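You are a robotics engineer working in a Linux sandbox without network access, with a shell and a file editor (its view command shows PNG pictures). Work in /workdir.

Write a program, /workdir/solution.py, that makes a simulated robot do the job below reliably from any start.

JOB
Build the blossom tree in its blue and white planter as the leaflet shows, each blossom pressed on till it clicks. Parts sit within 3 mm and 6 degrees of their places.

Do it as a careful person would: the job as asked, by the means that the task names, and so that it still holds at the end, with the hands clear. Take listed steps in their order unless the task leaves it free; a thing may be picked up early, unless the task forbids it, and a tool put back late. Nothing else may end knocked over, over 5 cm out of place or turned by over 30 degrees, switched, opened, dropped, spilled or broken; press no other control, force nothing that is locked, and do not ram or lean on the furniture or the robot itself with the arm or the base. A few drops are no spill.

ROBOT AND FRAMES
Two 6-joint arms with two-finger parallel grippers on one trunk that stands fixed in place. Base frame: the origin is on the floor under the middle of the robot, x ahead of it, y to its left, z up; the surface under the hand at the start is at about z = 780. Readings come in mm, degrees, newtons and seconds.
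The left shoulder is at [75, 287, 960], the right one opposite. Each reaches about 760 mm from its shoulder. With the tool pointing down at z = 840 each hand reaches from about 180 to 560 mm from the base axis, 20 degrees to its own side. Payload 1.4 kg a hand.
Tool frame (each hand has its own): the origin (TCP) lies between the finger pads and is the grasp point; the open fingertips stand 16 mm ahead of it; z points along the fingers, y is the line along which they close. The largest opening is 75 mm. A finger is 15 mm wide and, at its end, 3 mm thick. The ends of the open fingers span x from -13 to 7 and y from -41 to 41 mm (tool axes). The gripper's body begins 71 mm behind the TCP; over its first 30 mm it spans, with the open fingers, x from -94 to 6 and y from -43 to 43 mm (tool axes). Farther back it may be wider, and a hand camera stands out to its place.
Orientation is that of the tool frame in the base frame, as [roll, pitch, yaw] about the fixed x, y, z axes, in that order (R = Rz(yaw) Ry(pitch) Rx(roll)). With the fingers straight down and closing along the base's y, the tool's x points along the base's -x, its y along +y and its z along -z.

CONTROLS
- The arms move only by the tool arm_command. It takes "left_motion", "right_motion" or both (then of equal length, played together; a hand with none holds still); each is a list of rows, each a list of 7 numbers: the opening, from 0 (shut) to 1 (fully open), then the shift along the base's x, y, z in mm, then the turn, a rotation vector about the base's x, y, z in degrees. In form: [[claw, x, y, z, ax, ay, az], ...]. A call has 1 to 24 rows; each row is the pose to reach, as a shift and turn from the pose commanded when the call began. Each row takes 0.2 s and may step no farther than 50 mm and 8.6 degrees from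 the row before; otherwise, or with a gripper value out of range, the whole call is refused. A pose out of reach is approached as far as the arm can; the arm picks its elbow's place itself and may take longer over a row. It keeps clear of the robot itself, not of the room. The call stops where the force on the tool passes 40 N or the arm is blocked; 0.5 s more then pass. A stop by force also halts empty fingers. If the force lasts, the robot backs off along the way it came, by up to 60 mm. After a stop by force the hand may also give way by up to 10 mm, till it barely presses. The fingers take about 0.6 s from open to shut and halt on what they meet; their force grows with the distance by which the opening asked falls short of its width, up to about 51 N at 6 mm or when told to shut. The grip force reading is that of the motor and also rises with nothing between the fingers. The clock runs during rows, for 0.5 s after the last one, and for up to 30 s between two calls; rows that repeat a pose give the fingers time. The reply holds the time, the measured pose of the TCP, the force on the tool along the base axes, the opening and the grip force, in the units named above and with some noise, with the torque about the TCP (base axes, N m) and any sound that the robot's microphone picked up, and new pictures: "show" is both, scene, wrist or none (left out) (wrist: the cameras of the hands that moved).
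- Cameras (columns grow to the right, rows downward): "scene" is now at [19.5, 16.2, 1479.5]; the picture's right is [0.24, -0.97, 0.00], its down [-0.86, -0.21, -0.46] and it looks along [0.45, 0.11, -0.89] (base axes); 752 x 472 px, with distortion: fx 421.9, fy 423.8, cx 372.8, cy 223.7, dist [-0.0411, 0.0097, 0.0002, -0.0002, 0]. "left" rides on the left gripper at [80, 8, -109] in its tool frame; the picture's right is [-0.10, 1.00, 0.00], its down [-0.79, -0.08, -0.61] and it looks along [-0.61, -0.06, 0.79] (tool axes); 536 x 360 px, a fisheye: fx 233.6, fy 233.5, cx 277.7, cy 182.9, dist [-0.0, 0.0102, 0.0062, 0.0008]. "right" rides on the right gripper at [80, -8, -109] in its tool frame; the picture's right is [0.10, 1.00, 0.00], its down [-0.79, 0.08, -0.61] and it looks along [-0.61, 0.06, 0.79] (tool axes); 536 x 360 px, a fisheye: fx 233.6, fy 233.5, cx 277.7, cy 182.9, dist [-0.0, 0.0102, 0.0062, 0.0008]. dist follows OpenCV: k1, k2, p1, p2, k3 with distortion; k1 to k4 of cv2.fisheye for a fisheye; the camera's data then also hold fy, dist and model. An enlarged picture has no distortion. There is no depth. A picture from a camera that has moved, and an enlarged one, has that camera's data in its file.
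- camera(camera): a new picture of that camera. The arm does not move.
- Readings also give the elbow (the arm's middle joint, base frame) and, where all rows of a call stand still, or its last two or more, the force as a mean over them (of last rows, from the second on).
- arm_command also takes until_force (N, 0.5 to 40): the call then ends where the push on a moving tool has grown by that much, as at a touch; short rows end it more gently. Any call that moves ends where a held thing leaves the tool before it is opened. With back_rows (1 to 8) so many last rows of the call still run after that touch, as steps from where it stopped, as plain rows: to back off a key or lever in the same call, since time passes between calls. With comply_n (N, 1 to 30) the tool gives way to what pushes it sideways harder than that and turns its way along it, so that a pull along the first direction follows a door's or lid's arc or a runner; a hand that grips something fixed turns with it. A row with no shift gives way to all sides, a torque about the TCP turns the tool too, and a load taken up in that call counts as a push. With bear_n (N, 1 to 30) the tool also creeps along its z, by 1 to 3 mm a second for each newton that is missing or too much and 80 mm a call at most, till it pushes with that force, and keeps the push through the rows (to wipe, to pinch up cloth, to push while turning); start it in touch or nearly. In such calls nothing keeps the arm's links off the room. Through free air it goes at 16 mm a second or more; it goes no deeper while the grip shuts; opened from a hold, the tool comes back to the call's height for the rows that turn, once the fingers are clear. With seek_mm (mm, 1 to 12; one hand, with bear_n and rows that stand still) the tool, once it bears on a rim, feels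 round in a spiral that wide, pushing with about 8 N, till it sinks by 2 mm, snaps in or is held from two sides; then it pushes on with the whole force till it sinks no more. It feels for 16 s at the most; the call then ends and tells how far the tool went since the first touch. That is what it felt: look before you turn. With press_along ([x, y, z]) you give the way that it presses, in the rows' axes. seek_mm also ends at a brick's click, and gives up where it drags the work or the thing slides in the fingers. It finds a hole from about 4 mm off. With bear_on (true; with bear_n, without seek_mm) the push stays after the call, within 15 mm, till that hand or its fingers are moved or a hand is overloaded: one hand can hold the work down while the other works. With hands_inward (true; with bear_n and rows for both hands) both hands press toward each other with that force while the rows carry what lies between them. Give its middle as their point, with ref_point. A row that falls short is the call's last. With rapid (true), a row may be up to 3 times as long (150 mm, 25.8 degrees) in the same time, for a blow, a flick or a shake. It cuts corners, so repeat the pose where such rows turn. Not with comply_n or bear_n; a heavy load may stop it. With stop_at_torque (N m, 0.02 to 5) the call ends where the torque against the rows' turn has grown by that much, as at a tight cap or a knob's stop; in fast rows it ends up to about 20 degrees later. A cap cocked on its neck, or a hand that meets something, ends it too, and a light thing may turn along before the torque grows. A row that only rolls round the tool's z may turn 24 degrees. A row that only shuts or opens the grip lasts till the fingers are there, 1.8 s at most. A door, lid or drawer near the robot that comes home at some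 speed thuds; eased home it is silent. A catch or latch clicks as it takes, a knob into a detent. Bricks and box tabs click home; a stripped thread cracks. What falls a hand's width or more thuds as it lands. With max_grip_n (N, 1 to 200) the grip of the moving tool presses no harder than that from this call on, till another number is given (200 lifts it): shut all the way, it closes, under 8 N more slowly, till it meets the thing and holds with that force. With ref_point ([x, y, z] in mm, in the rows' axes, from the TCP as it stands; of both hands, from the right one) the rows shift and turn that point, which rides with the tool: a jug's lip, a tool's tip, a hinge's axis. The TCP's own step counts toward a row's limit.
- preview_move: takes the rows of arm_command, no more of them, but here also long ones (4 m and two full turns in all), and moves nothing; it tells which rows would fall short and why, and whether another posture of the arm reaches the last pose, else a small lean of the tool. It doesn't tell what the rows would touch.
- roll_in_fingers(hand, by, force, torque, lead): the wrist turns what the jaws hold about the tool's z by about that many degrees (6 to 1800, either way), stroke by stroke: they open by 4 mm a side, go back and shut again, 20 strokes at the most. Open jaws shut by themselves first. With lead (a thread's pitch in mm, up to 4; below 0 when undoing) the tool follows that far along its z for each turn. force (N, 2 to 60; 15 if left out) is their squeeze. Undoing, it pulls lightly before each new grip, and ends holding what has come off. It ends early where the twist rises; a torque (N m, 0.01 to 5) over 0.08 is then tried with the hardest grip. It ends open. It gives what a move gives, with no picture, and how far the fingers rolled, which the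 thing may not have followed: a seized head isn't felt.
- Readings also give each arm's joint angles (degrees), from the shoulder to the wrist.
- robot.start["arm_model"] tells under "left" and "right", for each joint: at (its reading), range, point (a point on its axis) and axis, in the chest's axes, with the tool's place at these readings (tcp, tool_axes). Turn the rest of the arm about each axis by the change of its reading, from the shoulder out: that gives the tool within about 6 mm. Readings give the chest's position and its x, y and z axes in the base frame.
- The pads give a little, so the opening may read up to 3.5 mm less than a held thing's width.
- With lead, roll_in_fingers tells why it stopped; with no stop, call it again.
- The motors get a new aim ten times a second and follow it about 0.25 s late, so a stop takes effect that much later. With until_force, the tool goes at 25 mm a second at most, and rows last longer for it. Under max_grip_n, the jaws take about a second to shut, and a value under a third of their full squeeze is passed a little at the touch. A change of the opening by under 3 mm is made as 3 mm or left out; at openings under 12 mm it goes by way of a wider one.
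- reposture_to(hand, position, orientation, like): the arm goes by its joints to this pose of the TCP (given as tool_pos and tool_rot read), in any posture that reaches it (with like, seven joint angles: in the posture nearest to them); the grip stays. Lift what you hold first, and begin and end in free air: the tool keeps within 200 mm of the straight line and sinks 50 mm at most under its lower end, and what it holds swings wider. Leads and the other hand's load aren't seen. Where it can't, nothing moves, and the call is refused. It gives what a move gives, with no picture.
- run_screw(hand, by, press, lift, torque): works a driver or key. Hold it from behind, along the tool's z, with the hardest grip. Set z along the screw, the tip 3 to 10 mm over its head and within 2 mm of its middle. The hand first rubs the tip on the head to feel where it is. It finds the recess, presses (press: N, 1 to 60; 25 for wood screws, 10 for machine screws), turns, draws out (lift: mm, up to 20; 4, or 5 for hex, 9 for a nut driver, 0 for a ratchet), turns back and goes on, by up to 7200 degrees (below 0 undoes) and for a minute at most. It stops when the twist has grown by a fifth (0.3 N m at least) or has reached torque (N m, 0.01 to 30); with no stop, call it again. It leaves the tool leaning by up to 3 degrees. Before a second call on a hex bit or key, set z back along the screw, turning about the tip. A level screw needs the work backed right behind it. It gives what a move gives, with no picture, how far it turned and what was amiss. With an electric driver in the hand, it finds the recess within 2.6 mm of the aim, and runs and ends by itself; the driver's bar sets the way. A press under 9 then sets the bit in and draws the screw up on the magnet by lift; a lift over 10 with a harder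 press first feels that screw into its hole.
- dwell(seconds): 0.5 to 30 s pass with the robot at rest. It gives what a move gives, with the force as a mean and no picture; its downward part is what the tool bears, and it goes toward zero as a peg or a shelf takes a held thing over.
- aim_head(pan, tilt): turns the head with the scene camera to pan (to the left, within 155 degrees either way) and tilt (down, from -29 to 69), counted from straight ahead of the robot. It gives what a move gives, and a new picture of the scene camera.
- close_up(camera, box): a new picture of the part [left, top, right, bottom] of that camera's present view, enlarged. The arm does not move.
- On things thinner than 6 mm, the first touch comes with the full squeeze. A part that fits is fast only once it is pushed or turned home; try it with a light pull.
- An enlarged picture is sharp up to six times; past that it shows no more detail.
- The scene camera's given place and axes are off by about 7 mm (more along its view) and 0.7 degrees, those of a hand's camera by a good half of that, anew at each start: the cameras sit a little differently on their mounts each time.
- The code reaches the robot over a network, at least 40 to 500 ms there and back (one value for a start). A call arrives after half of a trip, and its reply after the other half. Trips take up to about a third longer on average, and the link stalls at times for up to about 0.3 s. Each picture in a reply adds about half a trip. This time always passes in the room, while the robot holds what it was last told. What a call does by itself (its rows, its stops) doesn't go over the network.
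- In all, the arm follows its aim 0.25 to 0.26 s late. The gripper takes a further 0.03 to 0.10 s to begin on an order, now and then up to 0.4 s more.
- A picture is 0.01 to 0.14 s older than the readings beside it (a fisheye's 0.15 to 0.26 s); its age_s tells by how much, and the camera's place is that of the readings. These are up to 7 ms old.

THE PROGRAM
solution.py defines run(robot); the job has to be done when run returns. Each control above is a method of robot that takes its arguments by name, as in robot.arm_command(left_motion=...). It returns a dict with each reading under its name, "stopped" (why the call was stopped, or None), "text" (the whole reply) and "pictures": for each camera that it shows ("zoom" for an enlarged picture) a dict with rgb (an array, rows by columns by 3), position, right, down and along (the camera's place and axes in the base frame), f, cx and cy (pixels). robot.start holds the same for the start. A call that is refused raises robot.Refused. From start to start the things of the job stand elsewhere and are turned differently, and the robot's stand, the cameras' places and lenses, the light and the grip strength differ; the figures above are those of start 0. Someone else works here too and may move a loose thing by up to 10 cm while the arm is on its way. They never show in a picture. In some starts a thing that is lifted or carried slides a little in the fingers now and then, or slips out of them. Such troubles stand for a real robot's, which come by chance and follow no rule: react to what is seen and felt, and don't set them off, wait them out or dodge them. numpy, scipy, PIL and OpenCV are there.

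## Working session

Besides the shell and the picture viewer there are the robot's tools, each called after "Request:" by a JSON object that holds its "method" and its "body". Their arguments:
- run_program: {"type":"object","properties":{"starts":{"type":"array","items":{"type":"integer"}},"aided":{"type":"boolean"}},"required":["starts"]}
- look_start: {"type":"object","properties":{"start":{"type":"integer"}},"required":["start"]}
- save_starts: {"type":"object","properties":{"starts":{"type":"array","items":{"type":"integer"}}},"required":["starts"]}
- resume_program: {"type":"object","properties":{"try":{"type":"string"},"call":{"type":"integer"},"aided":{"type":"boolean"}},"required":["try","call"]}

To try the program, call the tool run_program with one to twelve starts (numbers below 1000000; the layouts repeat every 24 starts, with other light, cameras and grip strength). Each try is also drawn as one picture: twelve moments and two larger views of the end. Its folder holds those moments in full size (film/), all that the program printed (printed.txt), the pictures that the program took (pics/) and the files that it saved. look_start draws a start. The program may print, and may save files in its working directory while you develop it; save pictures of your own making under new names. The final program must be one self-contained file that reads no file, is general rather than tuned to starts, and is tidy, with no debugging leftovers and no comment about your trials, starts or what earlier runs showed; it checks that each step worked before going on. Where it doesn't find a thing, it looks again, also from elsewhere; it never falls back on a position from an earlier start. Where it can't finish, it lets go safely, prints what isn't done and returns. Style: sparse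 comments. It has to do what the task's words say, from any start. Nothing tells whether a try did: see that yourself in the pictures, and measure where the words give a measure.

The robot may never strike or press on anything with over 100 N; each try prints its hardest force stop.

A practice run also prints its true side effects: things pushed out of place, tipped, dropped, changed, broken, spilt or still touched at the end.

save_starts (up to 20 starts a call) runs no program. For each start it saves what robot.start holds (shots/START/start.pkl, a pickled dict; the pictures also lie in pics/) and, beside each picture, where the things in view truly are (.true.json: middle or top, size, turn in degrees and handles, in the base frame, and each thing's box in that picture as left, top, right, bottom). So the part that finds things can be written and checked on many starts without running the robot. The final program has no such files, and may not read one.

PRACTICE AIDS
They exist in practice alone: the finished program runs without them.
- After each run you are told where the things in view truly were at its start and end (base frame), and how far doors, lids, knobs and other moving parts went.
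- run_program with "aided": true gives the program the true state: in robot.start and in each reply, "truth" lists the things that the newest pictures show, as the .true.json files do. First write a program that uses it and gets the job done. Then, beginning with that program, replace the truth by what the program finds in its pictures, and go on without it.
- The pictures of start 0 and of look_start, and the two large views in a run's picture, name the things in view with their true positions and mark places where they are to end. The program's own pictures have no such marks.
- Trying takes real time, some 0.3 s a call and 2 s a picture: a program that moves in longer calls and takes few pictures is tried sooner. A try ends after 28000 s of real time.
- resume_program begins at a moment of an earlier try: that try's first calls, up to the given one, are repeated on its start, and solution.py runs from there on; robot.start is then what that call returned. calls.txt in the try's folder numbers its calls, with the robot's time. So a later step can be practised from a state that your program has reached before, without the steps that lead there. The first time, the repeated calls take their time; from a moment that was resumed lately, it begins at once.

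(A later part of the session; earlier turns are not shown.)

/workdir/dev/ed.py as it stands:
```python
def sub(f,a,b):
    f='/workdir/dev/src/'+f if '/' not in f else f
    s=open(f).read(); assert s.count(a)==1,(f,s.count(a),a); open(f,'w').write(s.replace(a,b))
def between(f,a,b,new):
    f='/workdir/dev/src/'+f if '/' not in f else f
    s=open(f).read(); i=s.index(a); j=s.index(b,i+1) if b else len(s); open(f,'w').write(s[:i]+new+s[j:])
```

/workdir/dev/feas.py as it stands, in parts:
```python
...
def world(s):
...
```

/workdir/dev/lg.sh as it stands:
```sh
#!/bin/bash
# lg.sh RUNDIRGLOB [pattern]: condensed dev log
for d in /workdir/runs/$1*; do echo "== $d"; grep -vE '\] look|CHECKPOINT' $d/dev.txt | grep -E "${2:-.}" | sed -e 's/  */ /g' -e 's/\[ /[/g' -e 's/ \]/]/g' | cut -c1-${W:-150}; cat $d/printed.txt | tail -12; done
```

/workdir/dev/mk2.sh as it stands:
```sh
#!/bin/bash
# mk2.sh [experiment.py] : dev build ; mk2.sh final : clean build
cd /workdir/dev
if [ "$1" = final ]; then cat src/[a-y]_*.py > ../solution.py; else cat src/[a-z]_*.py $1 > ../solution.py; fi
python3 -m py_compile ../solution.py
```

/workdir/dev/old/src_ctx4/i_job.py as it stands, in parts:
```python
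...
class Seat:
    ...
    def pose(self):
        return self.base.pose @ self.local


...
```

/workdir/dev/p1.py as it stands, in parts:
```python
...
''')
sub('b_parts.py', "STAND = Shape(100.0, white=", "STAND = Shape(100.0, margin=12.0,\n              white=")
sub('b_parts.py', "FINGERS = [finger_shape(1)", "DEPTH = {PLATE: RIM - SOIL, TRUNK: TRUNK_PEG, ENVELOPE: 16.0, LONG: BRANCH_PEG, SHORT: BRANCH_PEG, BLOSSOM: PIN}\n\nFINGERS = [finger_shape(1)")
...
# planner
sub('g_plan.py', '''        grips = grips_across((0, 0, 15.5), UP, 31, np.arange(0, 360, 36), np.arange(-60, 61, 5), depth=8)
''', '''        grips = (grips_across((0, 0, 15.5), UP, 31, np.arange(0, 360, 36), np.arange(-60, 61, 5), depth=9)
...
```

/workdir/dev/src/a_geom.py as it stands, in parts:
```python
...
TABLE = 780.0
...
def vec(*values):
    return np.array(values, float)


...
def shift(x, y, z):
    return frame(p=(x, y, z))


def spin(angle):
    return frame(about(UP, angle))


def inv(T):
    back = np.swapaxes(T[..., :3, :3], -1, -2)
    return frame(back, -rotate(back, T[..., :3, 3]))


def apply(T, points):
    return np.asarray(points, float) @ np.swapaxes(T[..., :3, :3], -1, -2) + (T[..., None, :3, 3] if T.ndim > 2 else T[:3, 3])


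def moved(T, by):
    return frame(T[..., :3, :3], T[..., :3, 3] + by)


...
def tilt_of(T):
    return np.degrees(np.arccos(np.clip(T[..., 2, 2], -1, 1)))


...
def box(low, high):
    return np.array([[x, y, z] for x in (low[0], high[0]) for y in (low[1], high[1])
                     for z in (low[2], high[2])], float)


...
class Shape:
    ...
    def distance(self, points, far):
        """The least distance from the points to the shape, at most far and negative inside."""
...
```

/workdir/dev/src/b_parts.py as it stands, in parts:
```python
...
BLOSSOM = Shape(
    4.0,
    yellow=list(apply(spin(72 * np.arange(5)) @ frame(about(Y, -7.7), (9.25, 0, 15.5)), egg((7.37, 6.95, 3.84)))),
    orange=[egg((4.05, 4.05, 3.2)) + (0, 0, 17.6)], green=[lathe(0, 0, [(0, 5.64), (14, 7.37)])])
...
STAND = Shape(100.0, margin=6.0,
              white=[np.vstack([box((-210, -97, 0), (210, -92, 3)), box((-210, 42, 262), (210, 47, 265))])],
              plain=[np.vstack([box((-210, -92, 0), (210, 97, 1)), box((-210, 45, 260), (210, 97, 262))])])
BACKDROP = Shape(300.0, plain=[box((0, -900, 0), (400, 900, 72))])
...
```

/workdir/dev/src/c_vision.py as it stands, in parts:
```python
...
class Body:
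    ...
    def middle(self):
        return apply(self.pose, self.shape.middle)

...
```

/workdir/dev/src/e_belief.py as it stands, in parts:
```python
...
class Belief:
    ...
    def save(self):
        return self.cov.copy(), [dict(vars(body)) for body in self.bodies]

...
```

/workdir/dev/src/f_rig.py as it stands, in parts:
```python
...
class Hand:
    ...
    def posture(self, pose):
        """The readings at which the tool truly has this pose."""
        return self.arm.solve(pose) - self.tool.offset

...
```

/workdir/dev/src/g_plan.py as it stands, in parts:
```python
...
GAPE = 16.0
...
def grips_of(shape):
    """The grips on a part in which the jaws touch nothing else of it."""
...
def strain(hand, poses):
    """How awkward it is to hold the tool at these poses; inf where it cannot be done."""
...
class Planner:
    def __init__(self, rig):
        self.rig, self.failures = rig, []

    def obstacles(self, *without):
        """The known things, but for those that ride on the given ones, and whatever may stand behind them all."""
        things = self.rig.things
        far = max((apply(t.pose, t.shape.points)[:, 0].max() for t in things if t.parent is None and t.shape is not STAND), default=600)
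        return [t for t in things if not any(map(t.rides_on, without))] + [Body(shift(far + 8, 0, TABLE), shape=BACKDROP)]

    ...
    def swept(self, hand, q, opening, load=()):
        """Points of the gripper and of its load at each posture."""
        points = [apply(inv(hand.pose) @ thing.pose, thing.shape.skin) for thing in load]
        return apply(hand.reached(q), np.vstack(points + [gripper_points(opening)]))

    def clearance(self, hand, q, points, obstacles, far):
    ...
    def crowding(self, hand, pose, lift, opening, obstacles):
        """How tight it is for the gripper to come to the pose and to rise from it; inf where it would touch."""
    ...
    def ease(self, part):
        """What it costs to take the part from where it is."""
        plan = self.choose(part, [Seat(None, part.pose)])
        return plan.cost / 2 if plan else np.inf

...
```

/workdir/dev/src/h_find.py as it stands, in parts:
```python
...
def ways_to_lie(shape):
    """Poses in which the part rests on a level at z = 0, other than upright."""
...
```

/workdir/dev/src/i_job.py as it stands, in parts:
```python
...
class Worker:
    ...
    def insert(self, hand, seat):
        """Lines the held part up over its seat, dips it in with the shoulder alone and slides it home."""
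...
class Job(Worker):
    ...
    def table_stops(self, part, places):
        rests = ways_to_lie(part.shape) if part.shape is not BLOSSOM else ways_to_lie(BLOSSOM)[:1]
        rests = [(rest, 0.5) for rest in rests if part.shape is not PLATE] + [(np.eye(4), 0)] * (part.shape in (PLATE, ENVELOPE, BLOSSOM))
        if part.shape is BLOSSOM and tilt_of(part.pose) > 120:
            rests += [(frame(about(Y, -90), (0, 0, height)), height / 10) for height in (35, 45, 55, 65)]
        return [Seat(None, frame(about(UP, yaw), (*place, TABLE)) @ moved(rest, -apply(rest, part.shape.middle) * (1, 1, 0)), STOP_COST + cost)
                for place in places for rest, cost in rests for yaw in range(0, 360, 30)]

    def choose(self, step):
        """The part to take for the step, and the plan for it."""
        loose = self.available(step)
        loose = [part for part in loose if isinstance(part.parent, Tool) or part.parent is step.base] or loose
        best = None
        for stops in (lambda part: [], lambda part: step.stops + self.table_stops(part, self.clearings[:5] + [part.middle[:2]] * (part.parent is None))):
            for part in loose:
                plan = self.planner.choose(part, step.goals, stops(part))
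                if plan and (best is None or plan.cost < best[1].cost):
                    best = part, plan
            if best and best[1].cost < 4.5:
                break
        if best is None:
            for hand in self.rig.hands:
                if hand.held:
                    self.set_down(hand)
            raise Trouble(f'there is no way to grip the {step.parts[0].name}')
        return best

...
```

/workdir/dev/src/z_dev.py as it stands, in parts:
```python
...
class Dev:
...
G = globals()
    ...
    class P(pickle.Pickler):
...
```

View /workdir/dev/m.png

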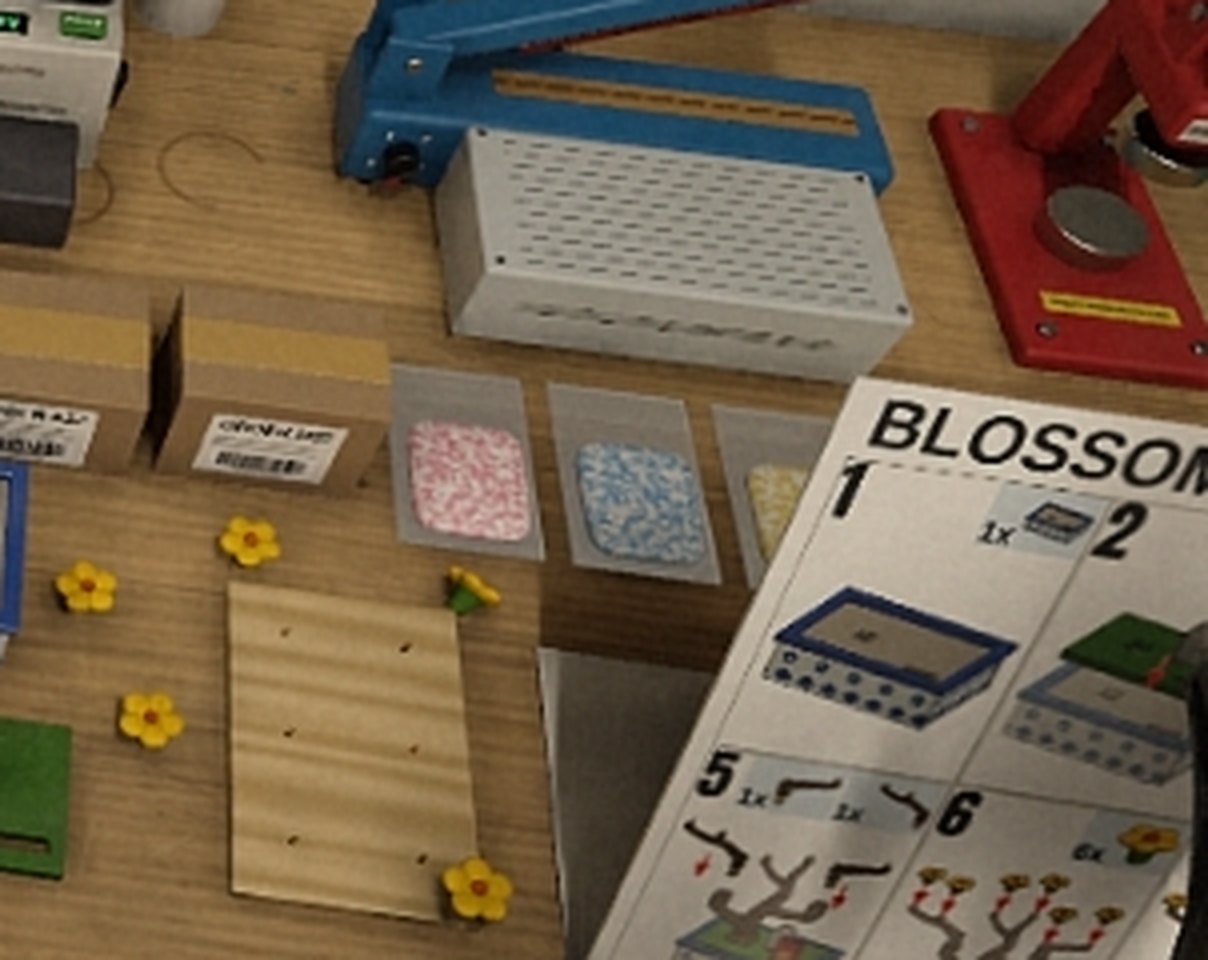

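```bash
cd /workdir/dev; cat > /tmp/e3.py <<'EOF'
import sys; sys.path.insert(0,'/workdir/dev')
from ed import *
sub('g_plan.py', "self.rig, self.failures = rig, []", "self.rig, self.failures, self.leeway = rig, [], 0")
sub('g_plan.py', "shift(far + 8, 0, TABLE)", "shift(far + 8 + self.leeway, 0, TABLE)")
between('i_job.py', "        best = None\n        for stops in", "        if best is None:\n            for hand", '''        best = None
        for by_stops, leeway in ((False, 0), (True, 0), (True, 60)):
            if best and (best[1].cost < 4.5 or leeway):
                break
            self.planner.leeway = leeway
            for part in loose:
                places = self.clearings[:5] + [part.middle[:2]] * (part.parent is None)
                plan = self.planner.choose(part, step.goals, step.stops + self.table_stops(part, places) if by_stops else ())
                if plan and (best is None or plan.cost < best[1].cost):
                    best = part, plan
''')
EOF
python3 /tmp/e3.py; cat > /tmp/t21.py <<'EOF'
import sys; sys.path.insert(0,'/workdir/dev')
from feas import *
job=world(21); P=job.planner; b=job.blossoms[5]; rig=job.rig; P.leeway=60
for yaw in range(90,160,10):
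  for roll in (0,):
    r=spin(yaw)@ways_to_lie(BLOSSOM)[0]; b.local=moved(r,vec(543,-321,780)-apply(r,BLOSSOM.middle)*(1,1,0))
    h=rig.hands[1]; G=grips_of(BLOSSOM); at=b.pose@np.array([g.pose for g in G]); st=strain(h,at)
    ok=np.nonzero(np.isfinite(st))[0]
    o=P.obstacles(b); S=[t for t in o if t.shape is STAND]
    out=[]
    for i in ok:
        if np.isfinite(P.crowding(h,at[i],25,G[i].width+GAPE,[])):
            q=h.posture(at[i:i+1]); pts=P.swept(h,q,G[i].width+GAPE)
            out.append('%.0f/%.0f/%.0f s%.1f'%(180-tilt_of(at[i]),P.clearance(h,q,pts,S,50),S[0].shape.distance(apply(inv(S[0].pose),pts[0]),50),st[i]))
    print(yaw,P.ease(b),out)
EOF
python3 /tmp/t21.py
```

```text
90 inf ['20/-52/-46 s0.2', '16/-49/-43 s0.3', '15/-48/-42 s0.4', '17/-48/-42 s0.5', '22/-45/-36 s0.6', '28/-47/-32 s0.8', '22/-33/-19 s1.0', '17/-18/-12 s0.8', '15/-25/-19 s0.7', '16/-31/-25 s0.6', '20/-33/-27 s0.7', '26/-32/-26 s0.9', '35/-21/-15 s0.9', '20/-44/-38 s0.3', '5/-45/-39 s0.4', '10/-45/-39 s0.6', '25/-45/-39 s1.2', '40/-38/-26 s1.7', '25/-21/-15 s0.4', '10/-6/-0 s0.4', '5/-7/-1 s0.6', '20/-8/-2 s0.9', '35/9/15 s1.2']
100 1.9719629695859706 ['20/-43/-37 s0.2', '16/-42/-36 s0.3', '15/-44/-38 s0.4', '17/-38/-29 s0.5', '22/-36/-27 s0.6', '28/-43/-26 s0.8', '15/-12/-6 s1.4', '16/-18/-12 s1.3', '20/-26/-20 s1.3', '26/-29/-23 s1.2', '35/-30/-24 s0.8', '20/-35/-29 s0.3', '5/-34/-28 s0.4', '10/-33/-27 s0.9', '25/-24/-17 s1.2', '10/-6/0 s0.7', '5/4/10 s0.6', '20/-2/4 s0.9', '35/6/12 s1.2']
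110 1.8641934247269312 ['20/-38/-29 s0.2', '16/-35/-28 s0.3', '15/-38/-28 s0.4', '17/-34/-22 s0.5', '22/-37/-22 s0.7', '35/-27/-21 s0.7', '20/-28/-22 s0.2', '5/-24/-18 s0.4', '10/-12/-6 s1.4', '5/8/14 s1.3', '20/2/8 s1.2', '35/3/9 s1.3']
120 inf ['20/-36/-23 s0.1', '16/-39/-27 s0.2', '15/-40/-20 s0.3', '17/-36/-19 s0.5', '20/12/18 s1.8', '26/12/18 s1.3', '35/-23/-17 s0.7', '20/-23/-17 s0.2', '5/-20/-12 s0.3', '35/6/12 s2.2']
130 3.089420115629636 ['20/-32/-26 s0.1', '16/-34/-22 s0.2', '15/-24/-18 s0.3', '17/-42/-18 s1.5', '20/9/15 s1.7', '26/9/15 s1.8', '35/-20/-14 s0.6', '20/-15/-9 s0.1', '5/-21/-9 s0.3']
140 inf ['20/-38/-27 s0.1', '16/-34/-19 s0.2', '15/-31/-17 s0.3', '35/-18/-12 s0.5', '20/-13/-7 s0.1', '5/-22/-8 s0.3']
150 inf ['20/2/8 s0.8', '20/-34/-23 s0.1', '16/-29/-17 s0.2', '15/-34/-6 s1.1', '35/-13/-7 s0.5', '20/-12/-6 s0.1', '5/-19/-6 s0.3']
```

```bash
cd /workdir; ls runs/028_start1/ | head -20; ls runs/028_start1/film; python3 - <<'EOF'
from PIL import Image
import glob
f=sorted(glob.glob('/workdir/runs/028_start1/film/*'))
a=Image.open(f[-1]); print(a.size)
b=Image.open('/workdir/shots/21/pics/000_right.png').resize((804,540))
c=Image.open('/workdir/shots/3/pics/000_right.png').resize((804,540))
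a=a.resize((804,int(804*a.size[1]/a.size[0]))); a2=Image.open(f[-2]); a2=a2.resize((804,int(804*a2.size[1]/a2.size[0])))
m=Image.new('RGB',(1608,540+a.size[1])); m.paste(b,(0,0)); m.paste(c,(804,0)); m.paste(a,(0,540)); m.paste(a2,(804,540)); m.save('/workdir/dev/m.png')
EOF
```

```text
C018.pk
C054.pk
C107.pk
C145.pk
C164.pk
C202.pk
C210.pk
C231.pk
C258.pk
C295.pk
C310.pk
C350.pk
C365.pk
C406.pk
C422.pk
C461.pk
C475.pk
C516.pk
C550.pk
F001.pk
00_0s.png
01_29s.png
02_83s.png
03_127s.png
04_181s.png
05_267s.png
06_427s.png
07_587s.png
08_730s.png
09_854s.png
10_1059s.png
11_1230s.png
(640, 400)
```

View /workdir/dev/m.png

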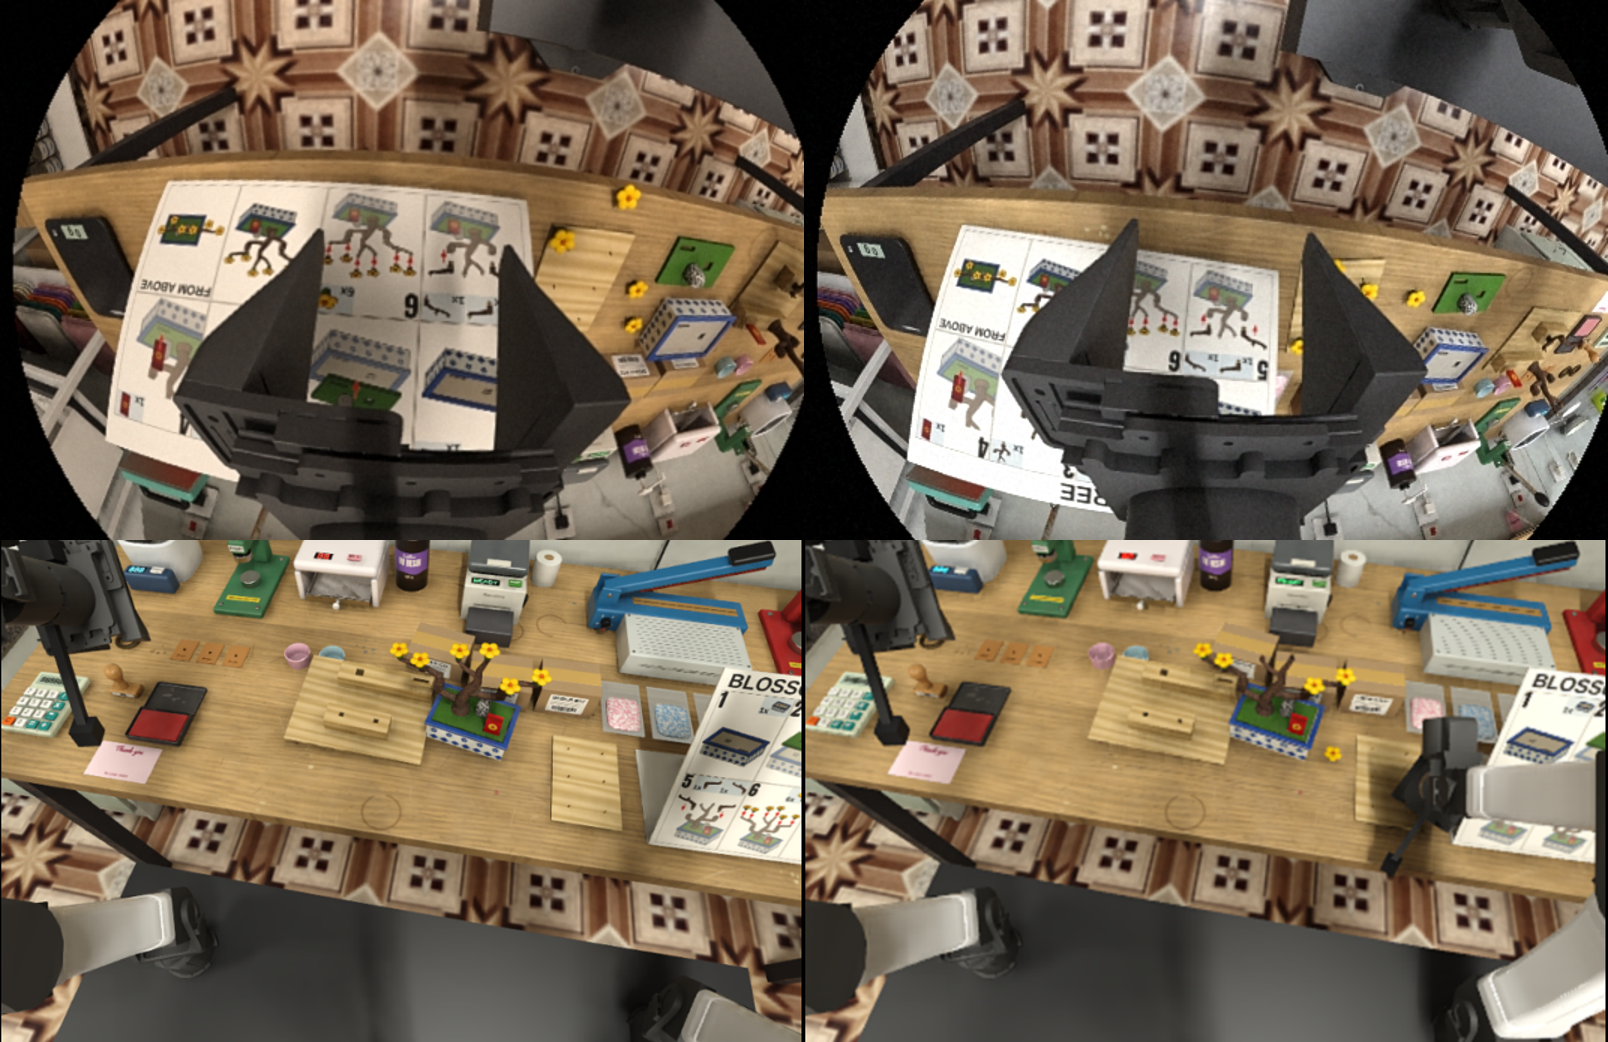

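```bash
cd /workdir/dev; cat > /tmp/e3.py <<'EOF'
import sys; sys.path.insert(0,'/workdir/dev')
from ed import *
sub('b_parts.py', "plain=[np.vstack([box((-210, -92, 0), (210, 97, 1)), box((-210, 45, 260), (210, 97, 262))])])",
"""plain=[np.vstack([box((-210, -92, 0), (210, -84, 1)), box((-210, 45, 260), (210, 53, 262))]),
                     np.vstack([box((-170, -92, 0), (170, 97, 1)), box((-170, 45, 260), (170, 97, 262))]),
                     box((-210, -92, 0), (210, 97, 5))])""")
EOF
python3 /tmp/e3.py; python3 /tmp/t21.py | cut -c1-200; python3 feas.py 21 0 3; ./mk2.sh x0.py
```

```text
90 1.3430569479981203 ['20/-25/-19 s0.2', '16/-33/-27 s0.3', '15/-41/-35 s0.4', '17/-39/-32 s0.5', '22/-45/-35 s0.6', '28/-47/-28 s0.8', '22/-12/-6 s1.0', '17/-18/-12 s0.8', '15/-22/-16 s0.7', '16/-26
100 1.3767394578739962 ['20/-31/-25 s0.2', '16/-30/-24 s0.3', '15/-29/-21 s0.4', '17/-33/-26 s0.5', '22/-36/-19 s0.6', '28/-43/-15 s0.8', '15/-9/-3 s1.4', '16/-14/-8 s1.3', '20/-14/-8 s1.3', '26/-2/4 
110 1.56934877140683 ['20/-22/-16 s0.2', '16/-21/-15 s0.3', '15/-27/-13 s0.4', '17/-33/-12 s0.5', '22/-37/-6 s0.7', '35/3/9 s0.7', '20/-16/-10 s0.2', '5/-15/-9 s0.4', '10/0/17 s1.4', '5/11/17 s1.3', '
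120 inf ['20/-14/-8 s0.1', '16/-18/-7 s0.2', '15/-27/-7 s0.3', '17/-36/0 s0.5', '20/12/18 s1.8', '26/12/18 s1.3', '35/-2/4 s0.7', '20/-7/-1 s0.2', '5/-8/-2 s0.3', '35/8/14 s2.2']
130 3.089420115629636 ['20/-11/-0 s0.1', '16/-20/-3 s0.2', '15/-23/-0 s0.3', '17/-31/4 s1.5', '20/9/15 s1.7', '26/9/15 s1.8', '35/-1/5 s0.6', '20/-1/5 s0.1', '5/-7/8 s0.3']
140 1.9722113439840199 ['20/-14/3 s0.1', '16/-19/0 s0.2', '15/-20/7 s0.3', '35/4/10 s0.5', '20/2/10 s0.1', '5/-9/13 s0.3']
150 1.337820945904491 ['20/9/15 s0.8', '20/-14/0 s0.1', '16/-13/6 s0.2', '15/-17/10 s1.1', '35/7/13 s0.5', '20/-2/13 s0.1', '5/-5/13 s0.3']
21 r0.2 w26 t20|(C2.6)l1.2 w10 t35|l2.7 w28 t55|l0.5 w10 t20|r1.6 w10 t40|l0.0[l2.4]|r0.2[r1.8]|l1.2[l1.7]|r1.6[r1.7]|r2.6|r4.2 13s
 0 l0.1 w26 t20|l0.5 w10 t26|l2.9 w28 t55|l0.6 w10 t20|l0.7 w10 t20|l0.0[r2.7]|r0.0[r1.9]|l0.2[r2.4]|r0.2[r1.7]|l0.6|r7.6>T l1.7 6s
 3 r0.5 w26 t30|l1.6 w10 t43|l2.6 w28 t55|l0.9 w10 t30|l1.7 w10 t40|l0.8[l2.5]|r0.6[r1.9]|l3.1[l1.7]|r1.0[r1.7]|r2.8|r2.2 2s
```

Request:
{"method": "run_program", "body": {"starts": [0,5,19,21], "aided": true}}

```text
start 0: the program ran to its end; ended at 1028 s after 551 calls; force stops 0; side effects: none; picture: runs/030_start0/film.png
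truly, at the start (base frame, mm): planter middle [404.0, 40.0, 806.0], turned -91.0 degrees; moss plate middle [279.0, 18.0, 801.0], turned -99.0 degrees; tree trunk middle [418.0, 352.0, 878.0], turned -106.0 degrees; lucky envelope middle [387.0, 245.0, 846.0], turned -106.0 degrees; long branch middle [330.0, 435.0, 837.0], turned -106.0 degrees; short branch middle [289.0, 317.0, 831.0], turned -106.0 degrees; blossom middle [429.0, -125.0, 790.0], turned 97.0 degrees; blossom middle [274.0, -110.0, 790.0], turned -65.0 degrees; blossom middle [328.0, -301.0, 791.0], turned 144.0 degrees; blossom middle [228.0, -270.0, 790.0], turned 151.0 degrees; blossom middle [353.0, -130.0, 790.0], turned -105.0 degrees; blossom middle [305.0, -198.0, 798.0], turned 153.0 degrees; blossom board middle [365.0, -229.0, 786.0], turned -90.0 degrees; blossom tree leaflet middle [335.0, -555.0, 913.0], turned -94.0 degrees; bead pouch middle [545.0, -280.0, 787.0], turned -90.0 degrees; bead pouch middle [545.0, -375.0, 787.0], turned -90.0 degrees
truly, at the end (base frame, mm): planter middle [404.0, 40.0, 806.0], turned -91.0 degrees; moss plate middle [404.0, 40.0, 847.0], turned -91.0 degrees; tree trunk middle [405.0, 56.0, 894.0], turned -90.0 degrees; lucky envelope middle [377.0, -1.0, 846.0], turned -91.0 degrees; long branch middle [395.0, 147.0, 909.0], turned -90.0 degrees; short branch middle [390.0, -23.0, 930.0], turned -90.0 degrees; blossom middle [406.0, -49.0, 961.0], turned 125.0 degrees; blossom middle [382.0, 140.0, 947.0], turned -19.0 degrees; blossom middle [328.0, -301.0, 791.0], turned 144.0 degrees; blossom middle [405.0, 83.0, 966.0], turned 126.0 degrees; blossom middle [370.0, -9.0, 961.0], turned -92.0 degrees; blossom middle [403.0, 185.0, 933.0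], turned -90.0 degrees; blossom tree leaflet middle [335.0, -555.0, 913.0], turned -94.0 degrees; branch rack middle [362.0, 357.0, 804.0], turned -106.0 degrees; blossom board middle [365.0, -229.0, 786.0], turned -90.0 degrees; bead pouch middle [545.0, -375.0, 787.0], turned -90.0 degrees
Not done: blossom on the trunk

start 5: the program ran to its end; ended at 542 s after 245 calls; force stops 0; side effects: none; picture: runs/030_start5/film.png
truly, at the start (base frame, mm): planter middle [412.0, 16.0, 806.0], turned 73.0 degrees; moss plate middle [268.0, -32.0, 801.0], turned -81.0 degrees; tree trunk middle [427.0, 325.0, 878.0], turned -100.0 degrees; lucky envelope middle [408.0, 216.0, 846.0], turned -100.0 degrees; long branch middle [329.0, 398.0, 837.0], turned -100.0 degrees; short branch middle [303.0, 276.0, 831.0], turned -100.0 degrees; blossom middle [324.0, -265.0, 798.0], turned 5.0 degrees; blossom middle [371.0, -134.0, 790.0], turned 125.0 degrees; blossom middle [398.0, -289.0, 798.0], turned 88.0 degrees; blossom middle [435.0, -128.0, 790.0], turned -133.0 degrees; blossom middle [226.0, -272.0, 790.0], turned 4.0 degrees; blossom middle [276.0, -151.0, 790.0], turned 121.0 degrees; blossom board middle [345.0, -255.0, 786.0], turned -90.0 degrees; branch rack middle [371.0, 323.0, 804.0], turned -100.0 degrees; parcel middle [545.0, 60.0, 805.0], turned -90.0 degrees; parcel middle [545.0, -80.0, 810.0], turned -90.0 degrees
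truly, at the end (base frame, mm): planter middle [412.0, 16.0, 806.0], turned 73.0 degrees; moss plate middle [412.0, 16.0, 847.0], turned 73.0 degrees; tree trunk middle [407.0, 1.0, 894.0], turned 73.0 degrees; lucky envelope middle [272.0, -3.0, 782.0], turned -150.0 degrees; long branch middle [330.0, 399.0, 837.0], turned -99.0 degrees; short branch middle [304.0, 277.0, 831.0], turned -99.0 degrees; blossom middle [324.0, -265.0, 798.0], turned 5.0 degrees; blossom middle [432.0, -130.0, 790.0], turned 103.0 degrees; blossom middle [398.0, -289.0, 798.0], turned 88.0 degrees; blossom middle [270.0, -77.0, 790.0], turned -83.0 degrees; blossom middle [226.0, -272.0, 790.0], turned 4.0 degrees; blossom middle [276.0, -151.0, 790.0], turned 121.0 degrees; blossom tree leaflet middle [345.0, -586.0, 913.0], turned -84.0 degrees; branch rack middle [372.0, 325.0, 804.0], turned -99.0 degrees; ink pad middle [380.0, 560.0, 788.0], turned -90.0 degrees; blossom board middle [345.0, -255.0, 786.0], turned -90.0 degrees
Not done: envelope, long branch, short branch, blossom on the long branch, blossom on the short branch, blossom on the long branch, blossom on the short branch, blossom on the trunk, blossom on the trunk

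start 19: the program ran to its end; ended at 1031 s after 571 calls; force stops 0; side effects: none; picture: runs/030_start19/film.png
truly, at the start (base frame, mm): planter middle [417.0, -13.0, 806.0], turned -94.0 degrees; moss plate middle [289.0, -33.0, 801.0], turned -99.0 degrees; tree trunk middle [383.0, 309.0, 878.0], turned -86.0 degrees; lucky envelope middle [391.0, 198.0, 846.0], turned -86.0 degrees; long branch middle [272.0, 356.0, 838.0], turned -86.0 degrees; short branch middle [275.0, 231.0, 831.0], turned -86.0 degrees; blossom middle [292.0, -123.0, 790.0], turned -113.0 degrees; blossom middle [220.0, -139.0, 790.0], turned 85.0 degrees; blossom middle [348.0, -190.0, 798.0], turned 112.0 degrees; blossom middle [463.0, -238.0, 790.0], turned 19.0 degrees; blossom middle [274.0, -285.0, 798.0], turned -151.0 degrees; blossom middle [333.0, -281.0, 798.0], turned 45.0 degrees; blossom board middle [325.0, -244.0, 786.0], turned -90.0 degrees; parcel middle [545.0, -210.0, 815.0], turned -90.0 degrees; bead pouch middle [545.0, -330.0, 787.0], turned -90.0 degrees; blossom tree leaflet middle [324.0, -586.0, 913.0], turned -87.0 degrees
truly, at the end (base frame, mm): planter middle [417.0, -13.0, 806.0], turned -94.0 degrees; moss plate middle [417.0, -12.0, 847.0], turned -94.0 degrees; tree trunk middle [418.0, 3.0, 894.0], turned -95.0 degrees; lucky envelope middle [383.0, -52.0, 846.0], turned -94.0 degrees; long branch middle [416.0, 95.0, 909.0], turned -95.0 degrees; short branch middle [396.0, -74.0, 930.0], turned -95.0 degrees; blossom middle [292.0, -123.0, 790.0], turned -113.0 degrees; blossom middle [427.0, 133.0, 933.0], turned 122.0 degrees; blossom middle [403.0, 89.0, 947.0], turned 120.0 degrees; blossom middle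 [463.0, -238.0, 790.0], turned 19.0 degrees; blossom middle [306.0, -242.0, 798.0], turned -153.0 degrees; blossom middle [378.0, -59.0, 961.0], turned 47.0 degrees; branch rack middle [329.0, 294.0, 804.0], turned -86.0 degrees; ink pad middle [380.0, 560.0, 788.0], turned -90.0 degrees; charm mould middle [560.0, 340.0, 793.0], turned 90.0 degrees; thank-you card middle [260.0, 600.0, 780.0], turned -90.0 degrees
Not done: blossom on the short branch, blossom on the trunk, blossom on the trunk

start 21: the program ran to its end; ended at 1115 s after 537 calls; force stops 0; side effects: none; picture: runs/030_start21/film.png
truly, at the start (base frame, mm): planter middle [509.0, -3.0, 806.0], turned -90.0 degrees; moss plate middle [392.0, -49.0, 801.0], turned -90.0 degrees; tree trunk middle [493.0, 255.0, 878.0], turned -96.0 degrees; lucky envelope middle [482.0, 144.0, 846.0], turned -96.0 degrees; long branch middle [391.0, 321.0, 837.0], turned -96.0 degrees; short branch middle [372.0, 197.0, 831.0], turned -96.0 degrees; blossom middle [512.0, -119.0, 790.0], turned 156.0 degrees; blossom middle [304.0, -236.0, 790.0], turned 49.0 degrees; blossom middle [366.0, -305.0, 798.0], turned -74.0 degrees; blossom middle [439.0, -153.0, 790.0], turned -27.0 degrees; blossom middle [556.0, -205.0, 790.0], turned 31.0 degrees; blossom middle [543.0, -321.0, 792.0], turned 111.0 degrees; blossom tree leaflet middle [420.0, -566.0, 913.0], turned -92.0 degrees; branch rack middle [437.0, 249.0, 804.0], turned -96.0 degrees; blossom board middle [445.0, -255.0, 786.0], turned -90.0 degrees; parcel middle [645.0, 60.0, 805.0], turned -90.0 degrees
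truly, at the end (base frame, mm): planter middle [509.0, -3.0, 806.0], turned -90.0 degrees; moss plate middle [508.0, -3.0, 847.0], turned -90.0 degrees; tree trunk middle [508.0, 13.0, 894.0], turned -91.0 degrees; lucky envelope middle [482.0, -45.0, 846.0], turned -90.0 degrees; long branch middle [499.0, 104.0, 909.0], turned -91.0 degrees; short branch middle [493.0, -66.0, 930.0], turned -90.0 degrees; blossom middle [486.0, 97.0, 947.0], turned 129.0 degrees; blossom middle [473.0, -52.0, 961.0], turned 51.0 degrees; blossom middle [509.0, -93.0, 961.0], turned -16.0 degrees; blossom middle [507.0, 142.0, 933.0], turned 51.0 degrees; blossom middle [509.0, 40.0, 966.0], turned 54.0 degrees; blossom middle [508.0, -6.0, 984.0], turned -162.0 degrees; blossom tree leaflet middle [420.0, -566.0, 913.0], turned -92.0 degrees; branch rack middle [437.0, 249.0, 804.0], turned -96.0 degrees; ink pad middle [480.0, 560.0, 788.0], turned -90.0 degrees; blossom board middle [445.0, -255.0, 786.0], turned -90.0 degrees
The blossom tree is built.
```

```bash
cd /workdir/dev; W=130 ./lg.sh 030 'PLAN|TROUB|ASIDE|lifted|STOP|REVIEW' | awk '{printf "%s\n",$0}' | sed -e 's/lifted/L/' -e 's/burden/b/'
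```

```text
== /workdir/runs/030_start0
[17] PLAN moss plate left 0.1 26 [12.02 6.62 28.95] [0.24 0.24 -0.94] goal
[29] L 24.0 3.3 30.4 b 0.8
[62] PLAN trunk left 0.5 10.0 [22.31 -4.1 124.75] [-0.04 0.43 -0.9] goal
[75] L 11 3.6 9.4 b 0.3
[76] L 46.0 3.6 9.4 b 1.1
[106] PLAN envelope left 3.1 28 [0. -8.52 52.52] [0. 0.82 -0.57] goal
[118] L 11 0.5 27.3 b 0.3
[119] L 34.0 0.5 27.3 b 0.6
[142] PLAN long branch left 0.6 10.4 [-26. -24.96 54.27] [0. 0.34 -0.94] goal
[157] L 11 1.6 9.1 b 0.5
[158] L 33.5 1.7 9.1 b 0.7
[188] PLAN short branch left 0.6 10.4 [4.69 -35.71 40.07] [0.24 0.24 -0.94] goal
[202] L 11 1.2 9.1 b 0.1
[203] L 33.5 0.3 9.1 b 0.9
[230] PLAN blossom left 0.1 31 [0. 5.29 23.05] [-0. -0.38 -0.92] goal
[242] L 25.7 0.1 31.1 b 0.0
[280] PLAN blossom right 0.1 31 [-5.03 1.64 23.05] [0.36 -0.12 -0.92] goal
[292] L 25.7 0.8 31.1 b -0.2
[331] PLAN blossom left 0.3 31 [0. 5.29 23.05] [-0. -0.38 -0.92] goal
[344] L 25.7 -0.7 31.1 b -0.1
[385] PLAN blossom right 0.2 31 [-5.03 1.64 23.05] [0.36 -0.12 -0.92] goal
[398] L 25.7 0.1 31.1 b 0.4
[438] PLAN blossom left 0.7 31 [0. 6.23 22.29] [-0. -0.5 -0.87] goal
[453] TROUBLE the left hand does not get to the blossom
[456] PLAN blossom right 1.2 31 [-3.66 5.04 22.29] [0.29 -0.4 -0.87] goal
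[463] TROUBLE the blossom is not where it was expected
[470] PLAN blossom right 1.4 32 [-1.93 -5.93 22.29] [0.15 0.48 -0.87] goal
[481] L 25.7 0.8 29.7 b 0.2
[508] TROUBLE there is no way to grip the blossom
[512] TROUBLE there is no way to grip the blossom
[516] TROUBLE there is no way to grip the blossom
[520] TROUBLE there is no way to grip the blossom
[524] TROUBLE there is no way to grip the blossom
[528] TROUBLE there is no way to grip the blossom
[532] TROUBLE there is no way to grip the blossom
[536] TROUBLE there is no way to grip the blossom
[540] TROUBLE there is no way to grip the blossom
[544] TROUBLE there is no way to grip the blossom
Not done: blossom on the trunk
== /workdir/runs/030_start19
[18] PLAN moss plate left 0.0 26 [12.02 6.62 28.95] [0.24 0.24 -0.94] goal
[30] L 24.0 2.9 27.8 b 1.1
[59] PLAN trunk left 0.5 10.0 [19.85 -2.69 124.65] [0.28 0.32 -0.9] goal
[73] L 11 1.9 9.3 b 0.1
[74] L 46.0 1.9 9.3 b 1.1
[109] PLAN envelope left 2.8 28 [0. -8.52 52.52] [0. 0.82 -0.57] goal
[119] L 11 0.4 27.2 b -0.0
[120] L 34.0 0.6 27.2 b -0.1
[146] PLAN long branch left 0.5 10.4 [-26. -24.96 54.27] [0. 0.34 -0.94] goal
[164] TROUBLE the left hand does not get to the long branch
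[166] PLAN long branch left 0.7 10.4 [-29.51 -23.51 54.27] [0.24 0.24 -0.94] goal
[177] L 11 0.7 9.2 b 0.1
[178] L 33.5 0.9 9.2 b 0.3
[207] PLAN short branch left 0.8 10.4 [4.69 -35.71 40.07] [0.24 0.24 -0.94] goal
[218] L 11 1.6 9.3 b -0.3
[219] L 33.5 1.2 9.3 b 0.3
[242] PLAN blossom left 0.1 31 [0. 5.29 23.05] [-0. -0.38 -0.92] goal
[255] TROUBLE the left hand does not get to the blossom
[258] PLAN blossom left 0.3 31 [-5.03 1.64 23.05] [0.36 -0.12 -0.92] goal
[288] TROUBLE the left hand does not get to the blossom
[289] PLAN blossom left 0.4 31 [5.03 1.64 23.05] [-0.36 -0.12 -0.92] goal
[310] TROUBLE the left hand does not get to the blossom
[312] PLAN blossom left 0.5 31 [0. 5.29 23.05] [-0. -0.38 -0.92] goal
[322] L 25.7 -4.7 31.0 b -0.7
[360] PLAN blossom right 0.0 31 [-5.03 1.64 23.05] [0.36 -0.12 -0.92] goal
[373] L 25.7 1.7 31.0 b 0.6
[413] PLAN blossom left 0.8 31 [-3.11 4.28 23.05] [0.22 -0.31 -0.92] goal
[428] TROUBLE the left hand does not get to the blossom
[430] PLAN blossom left 0.9 31 [3.11 4.28 23.05] [-0.22 -0.31 -0.92] goal
[442] L 25.7 1.4 31.0 b 0.3
[483] PLAN blossom right 0.2 31 [-5.03 -1.64 23.05] [0.36 0.12 -0.92] goal
[509] TROUBLE the right hand does not get to the blossom
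[511] PLAN blossom right 0.5 31 [-3.11 4.28 23.05] [0.22 -0.31 -0.92] goal
[518] TROUBLE the blossom is not where it was expected
[525] PLAN blossom right 0.1 31 [-3.11 4.28 23.05] [0.22 -0.31 -0.92] goal
[549] TROUBLE the right hand does not get to the blossom
[551] PLAN blossom right 0.4 31 [3.11 4.28 23.05] [-0.22 -0.31 -0.92] goal
[555] TROUBLE arm_command was refused: row 6 steps farther than a row can; nothing moved
[555] PLAN blossom right 0.5 31 [-5.03 1.64 23.05] [0.36 -0.12 -0.92] goal
[555] TROUBLE arm_command was refused: row 6 steps farther than a row can; nothing moved
[555] PLAN blossom right 0.8 31 [0. 4.26 23.68] [-0. -0.26 -0.97] goal
[555] TROUBLE arm_command was refused: row 6 steps farther than a row can; nothing moved
[555] PLAN blossom right 1.1 31 [-2.5 -3.45 23.68] [0.15 0.21 -0.97] goal
[555] TROUBLE arm_command was refused: row 6 steps farther than a row can; nothing moved
[555] PLAN blossom left 1.1 31 [4.15 5.72 21.42] [-0.36 -0.49 -0.79] goal
[555] TROUBLE arm_command was refused: row 6 steps farther than a row can; nothing moved
[555] PLAN blossom left 1.1 31 [4.15 5.72 21.42] [-0.36 -0.49 -0.79] goal
[555] TROUBLE arm_command was refused: row 6 steps farther than a row can; nothing moved
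[555] PLAN blossom left 1.1 31 [4.15 5.72 21.42] [-0.36 -0.49 -0.79] goal
[555] TROUBLE arm_command was refused: row 6 steps farther than a row can; nothing moved
Not done: blossom on the short branch, blossom on the trunk, blossom on the trunk
== /workdir/runs/030_start21
[17] PLAN moss plate right 0.2 26 [16.77 6. 28.95] [-0.17 0.3 -0.94] goal
[21] TROUBLE the moss plate is not where it was expected
[26] PLAN moss plate right 0.3 26 [16.77 6. 28.95] [-0.17 0.3 -0.94] goal
[37] L 24.0 1.6 27.1 b 0.7
[65] ASIDE [520.12 -119.35 790.52] ('right', np.float64(2.5))
[76] L 25.7 -0.3 31.0 b 0.0
[84] PLAN trunk left 1.3 10.0 [20.01 -4.16 123.56] [0.31 0.54 -0.78] goal
[97] L 11 1.8 9.9 b 0.4
[98] L 46.0 2.5 9.9 b 0.3
[140] PLAN envelope left 2.7 28 [0. -8.52 52.52] [0. 0.82 -0.57] goal
[151] L 11 0.0 27.1 b 0.2
[152] L 34.0 0.6 27.1 b -0.1
[174] PLAN long branch left 0.6 10.4 [-27.28 -24.79 54.27] [0.09 0.33 -0.94] goal
[188] L 11 0.4 9.2 b -0.1
[189] L 33.5 1.4 9.2 b 0.1
[221] PLAN short branch right 1.4 10.4 [12.61 -36.61 39.09] [-0.35 0.35 -0.87] goal
[237] L 11 -13.0 9.2 b 0.9
[237] TROUBLE the right arm cannot reach that far
[240] PLAN short branch right 0.1 9.2 [11.89 -35.41 39.93] [-0.32 0.33 -0.89] goal
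[262] PLAN blossom left 0.1 31 [-5.03 1.64 23.05] [0.36 -0.12 -0.92] goal
[274] L 25.7 0.5 31.0 b 0.2
[312] PLAN blossom right 0.1 31 [-5.03 1.64 23.05] [0.36 -0.12 -0.92] goal
[323] L 25.7 2.4 31.0 b 0.2
[361] PLAN blossom left 1.1 31 [0. 6.23 22.29] [-0. -0.5 -0.87] goal
[374] L 25.7 4.0 31.0 b 1.1
[414] PLAN blossom right 2.0 31 [-4.15 5.72 21.42] [0.36 -0.49 -0.79] goal
[426] L 25.7 2.1 31.0 b 0.2
[464] PLAN blossom right 2.7 31 [-7.4 2.4 20.45] [0.67 -0.22 -0.71] goal
[474] L 25.7 -0.0 31.0 b 0.1
[496] PLAN blossom right 2.1 31 [8.56 2.78 13.5] [-0.95 -0.31 -0.] goal
[509] L 25.7 0.4 31.0 b -0.1
[537] REVIEW planter [] 
The blossom tree is built.
== /workdir/runs/030_start5
[17] PLAN moss plate left 0.4 26 [12.02 12.18 28.95] [0.24 -0.24 -0.94] goal
[27] L 24.0 3.2 26.2 b 1.2
[76] ASIDE [441.12 -130.31 789.87] ('right', np.float64(2.1))
[91] L 25.7 1.2 31.1 b 0.2
[102] ASIDE [376.53 -137.63 790.76] ('right', np.float64(2.1))
[113] L 25.7 1.2 31.1 b -0.4
[123] PLAN trunk left 0.8 17.4 [18.06 -0. 71.74] [-0.42 0. -0.91] goal
[140] TROUBLE the left hand does not get to the trunk
[143] PLAN trunk left 1.1 20.8 [6.48 0. 48.95] [-0.21 0. -0.98] goal
[157] TROUBLE the left hand does not get to the trunk
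[160] PLAN trunk left 2.0 20.8 [8.16 0. 47.53] [-0.53 -0. -0.85] goal
[173] TROUBLE the left hand does not get to the trunk
[176] PLAN trunk left 1.8 13.2 [23.09 1.02 102.12] [-0.3 -0.09 -0.95] goal
[187] L 11 1.1 12.2 b 0.3
[188] L 46.0 2.2 12.2 b 0.8
[219] PLAN envelope left 13.2 28 [0. -4.96 56.77] [0. 0.34 -0.94] STOP
[230] L 11 1.3 27.3 b 0.3
[231] L 34.0 2.1 27.3 b 0.3
[240] TROUBLE the envelope is not where it was expected
[245] TROUBLE there is no way to grip the envelope
[245] TROUBLE there is no way to grip the envelope
[245] TROUBLE there is no way to grip the envelope
[245] TROUBLE there is no way to grip the envelope
[245] TROUBLE there is no way to grip the envelope
[245] TROUBLE there is no way to grip the envelope
[245] TROUBLE there is no way to grip the envelope
[245] TROUBLE there is no way to grip the envelope
[245] TROUBLE there is no way to grip the envelope
Not done: envelope, long branch, short branch, blossom on the long branch, blossom on the short branch, blossom on the long branch, blossom on the short branch, blossom on the trunk, blossom on the trunk
```

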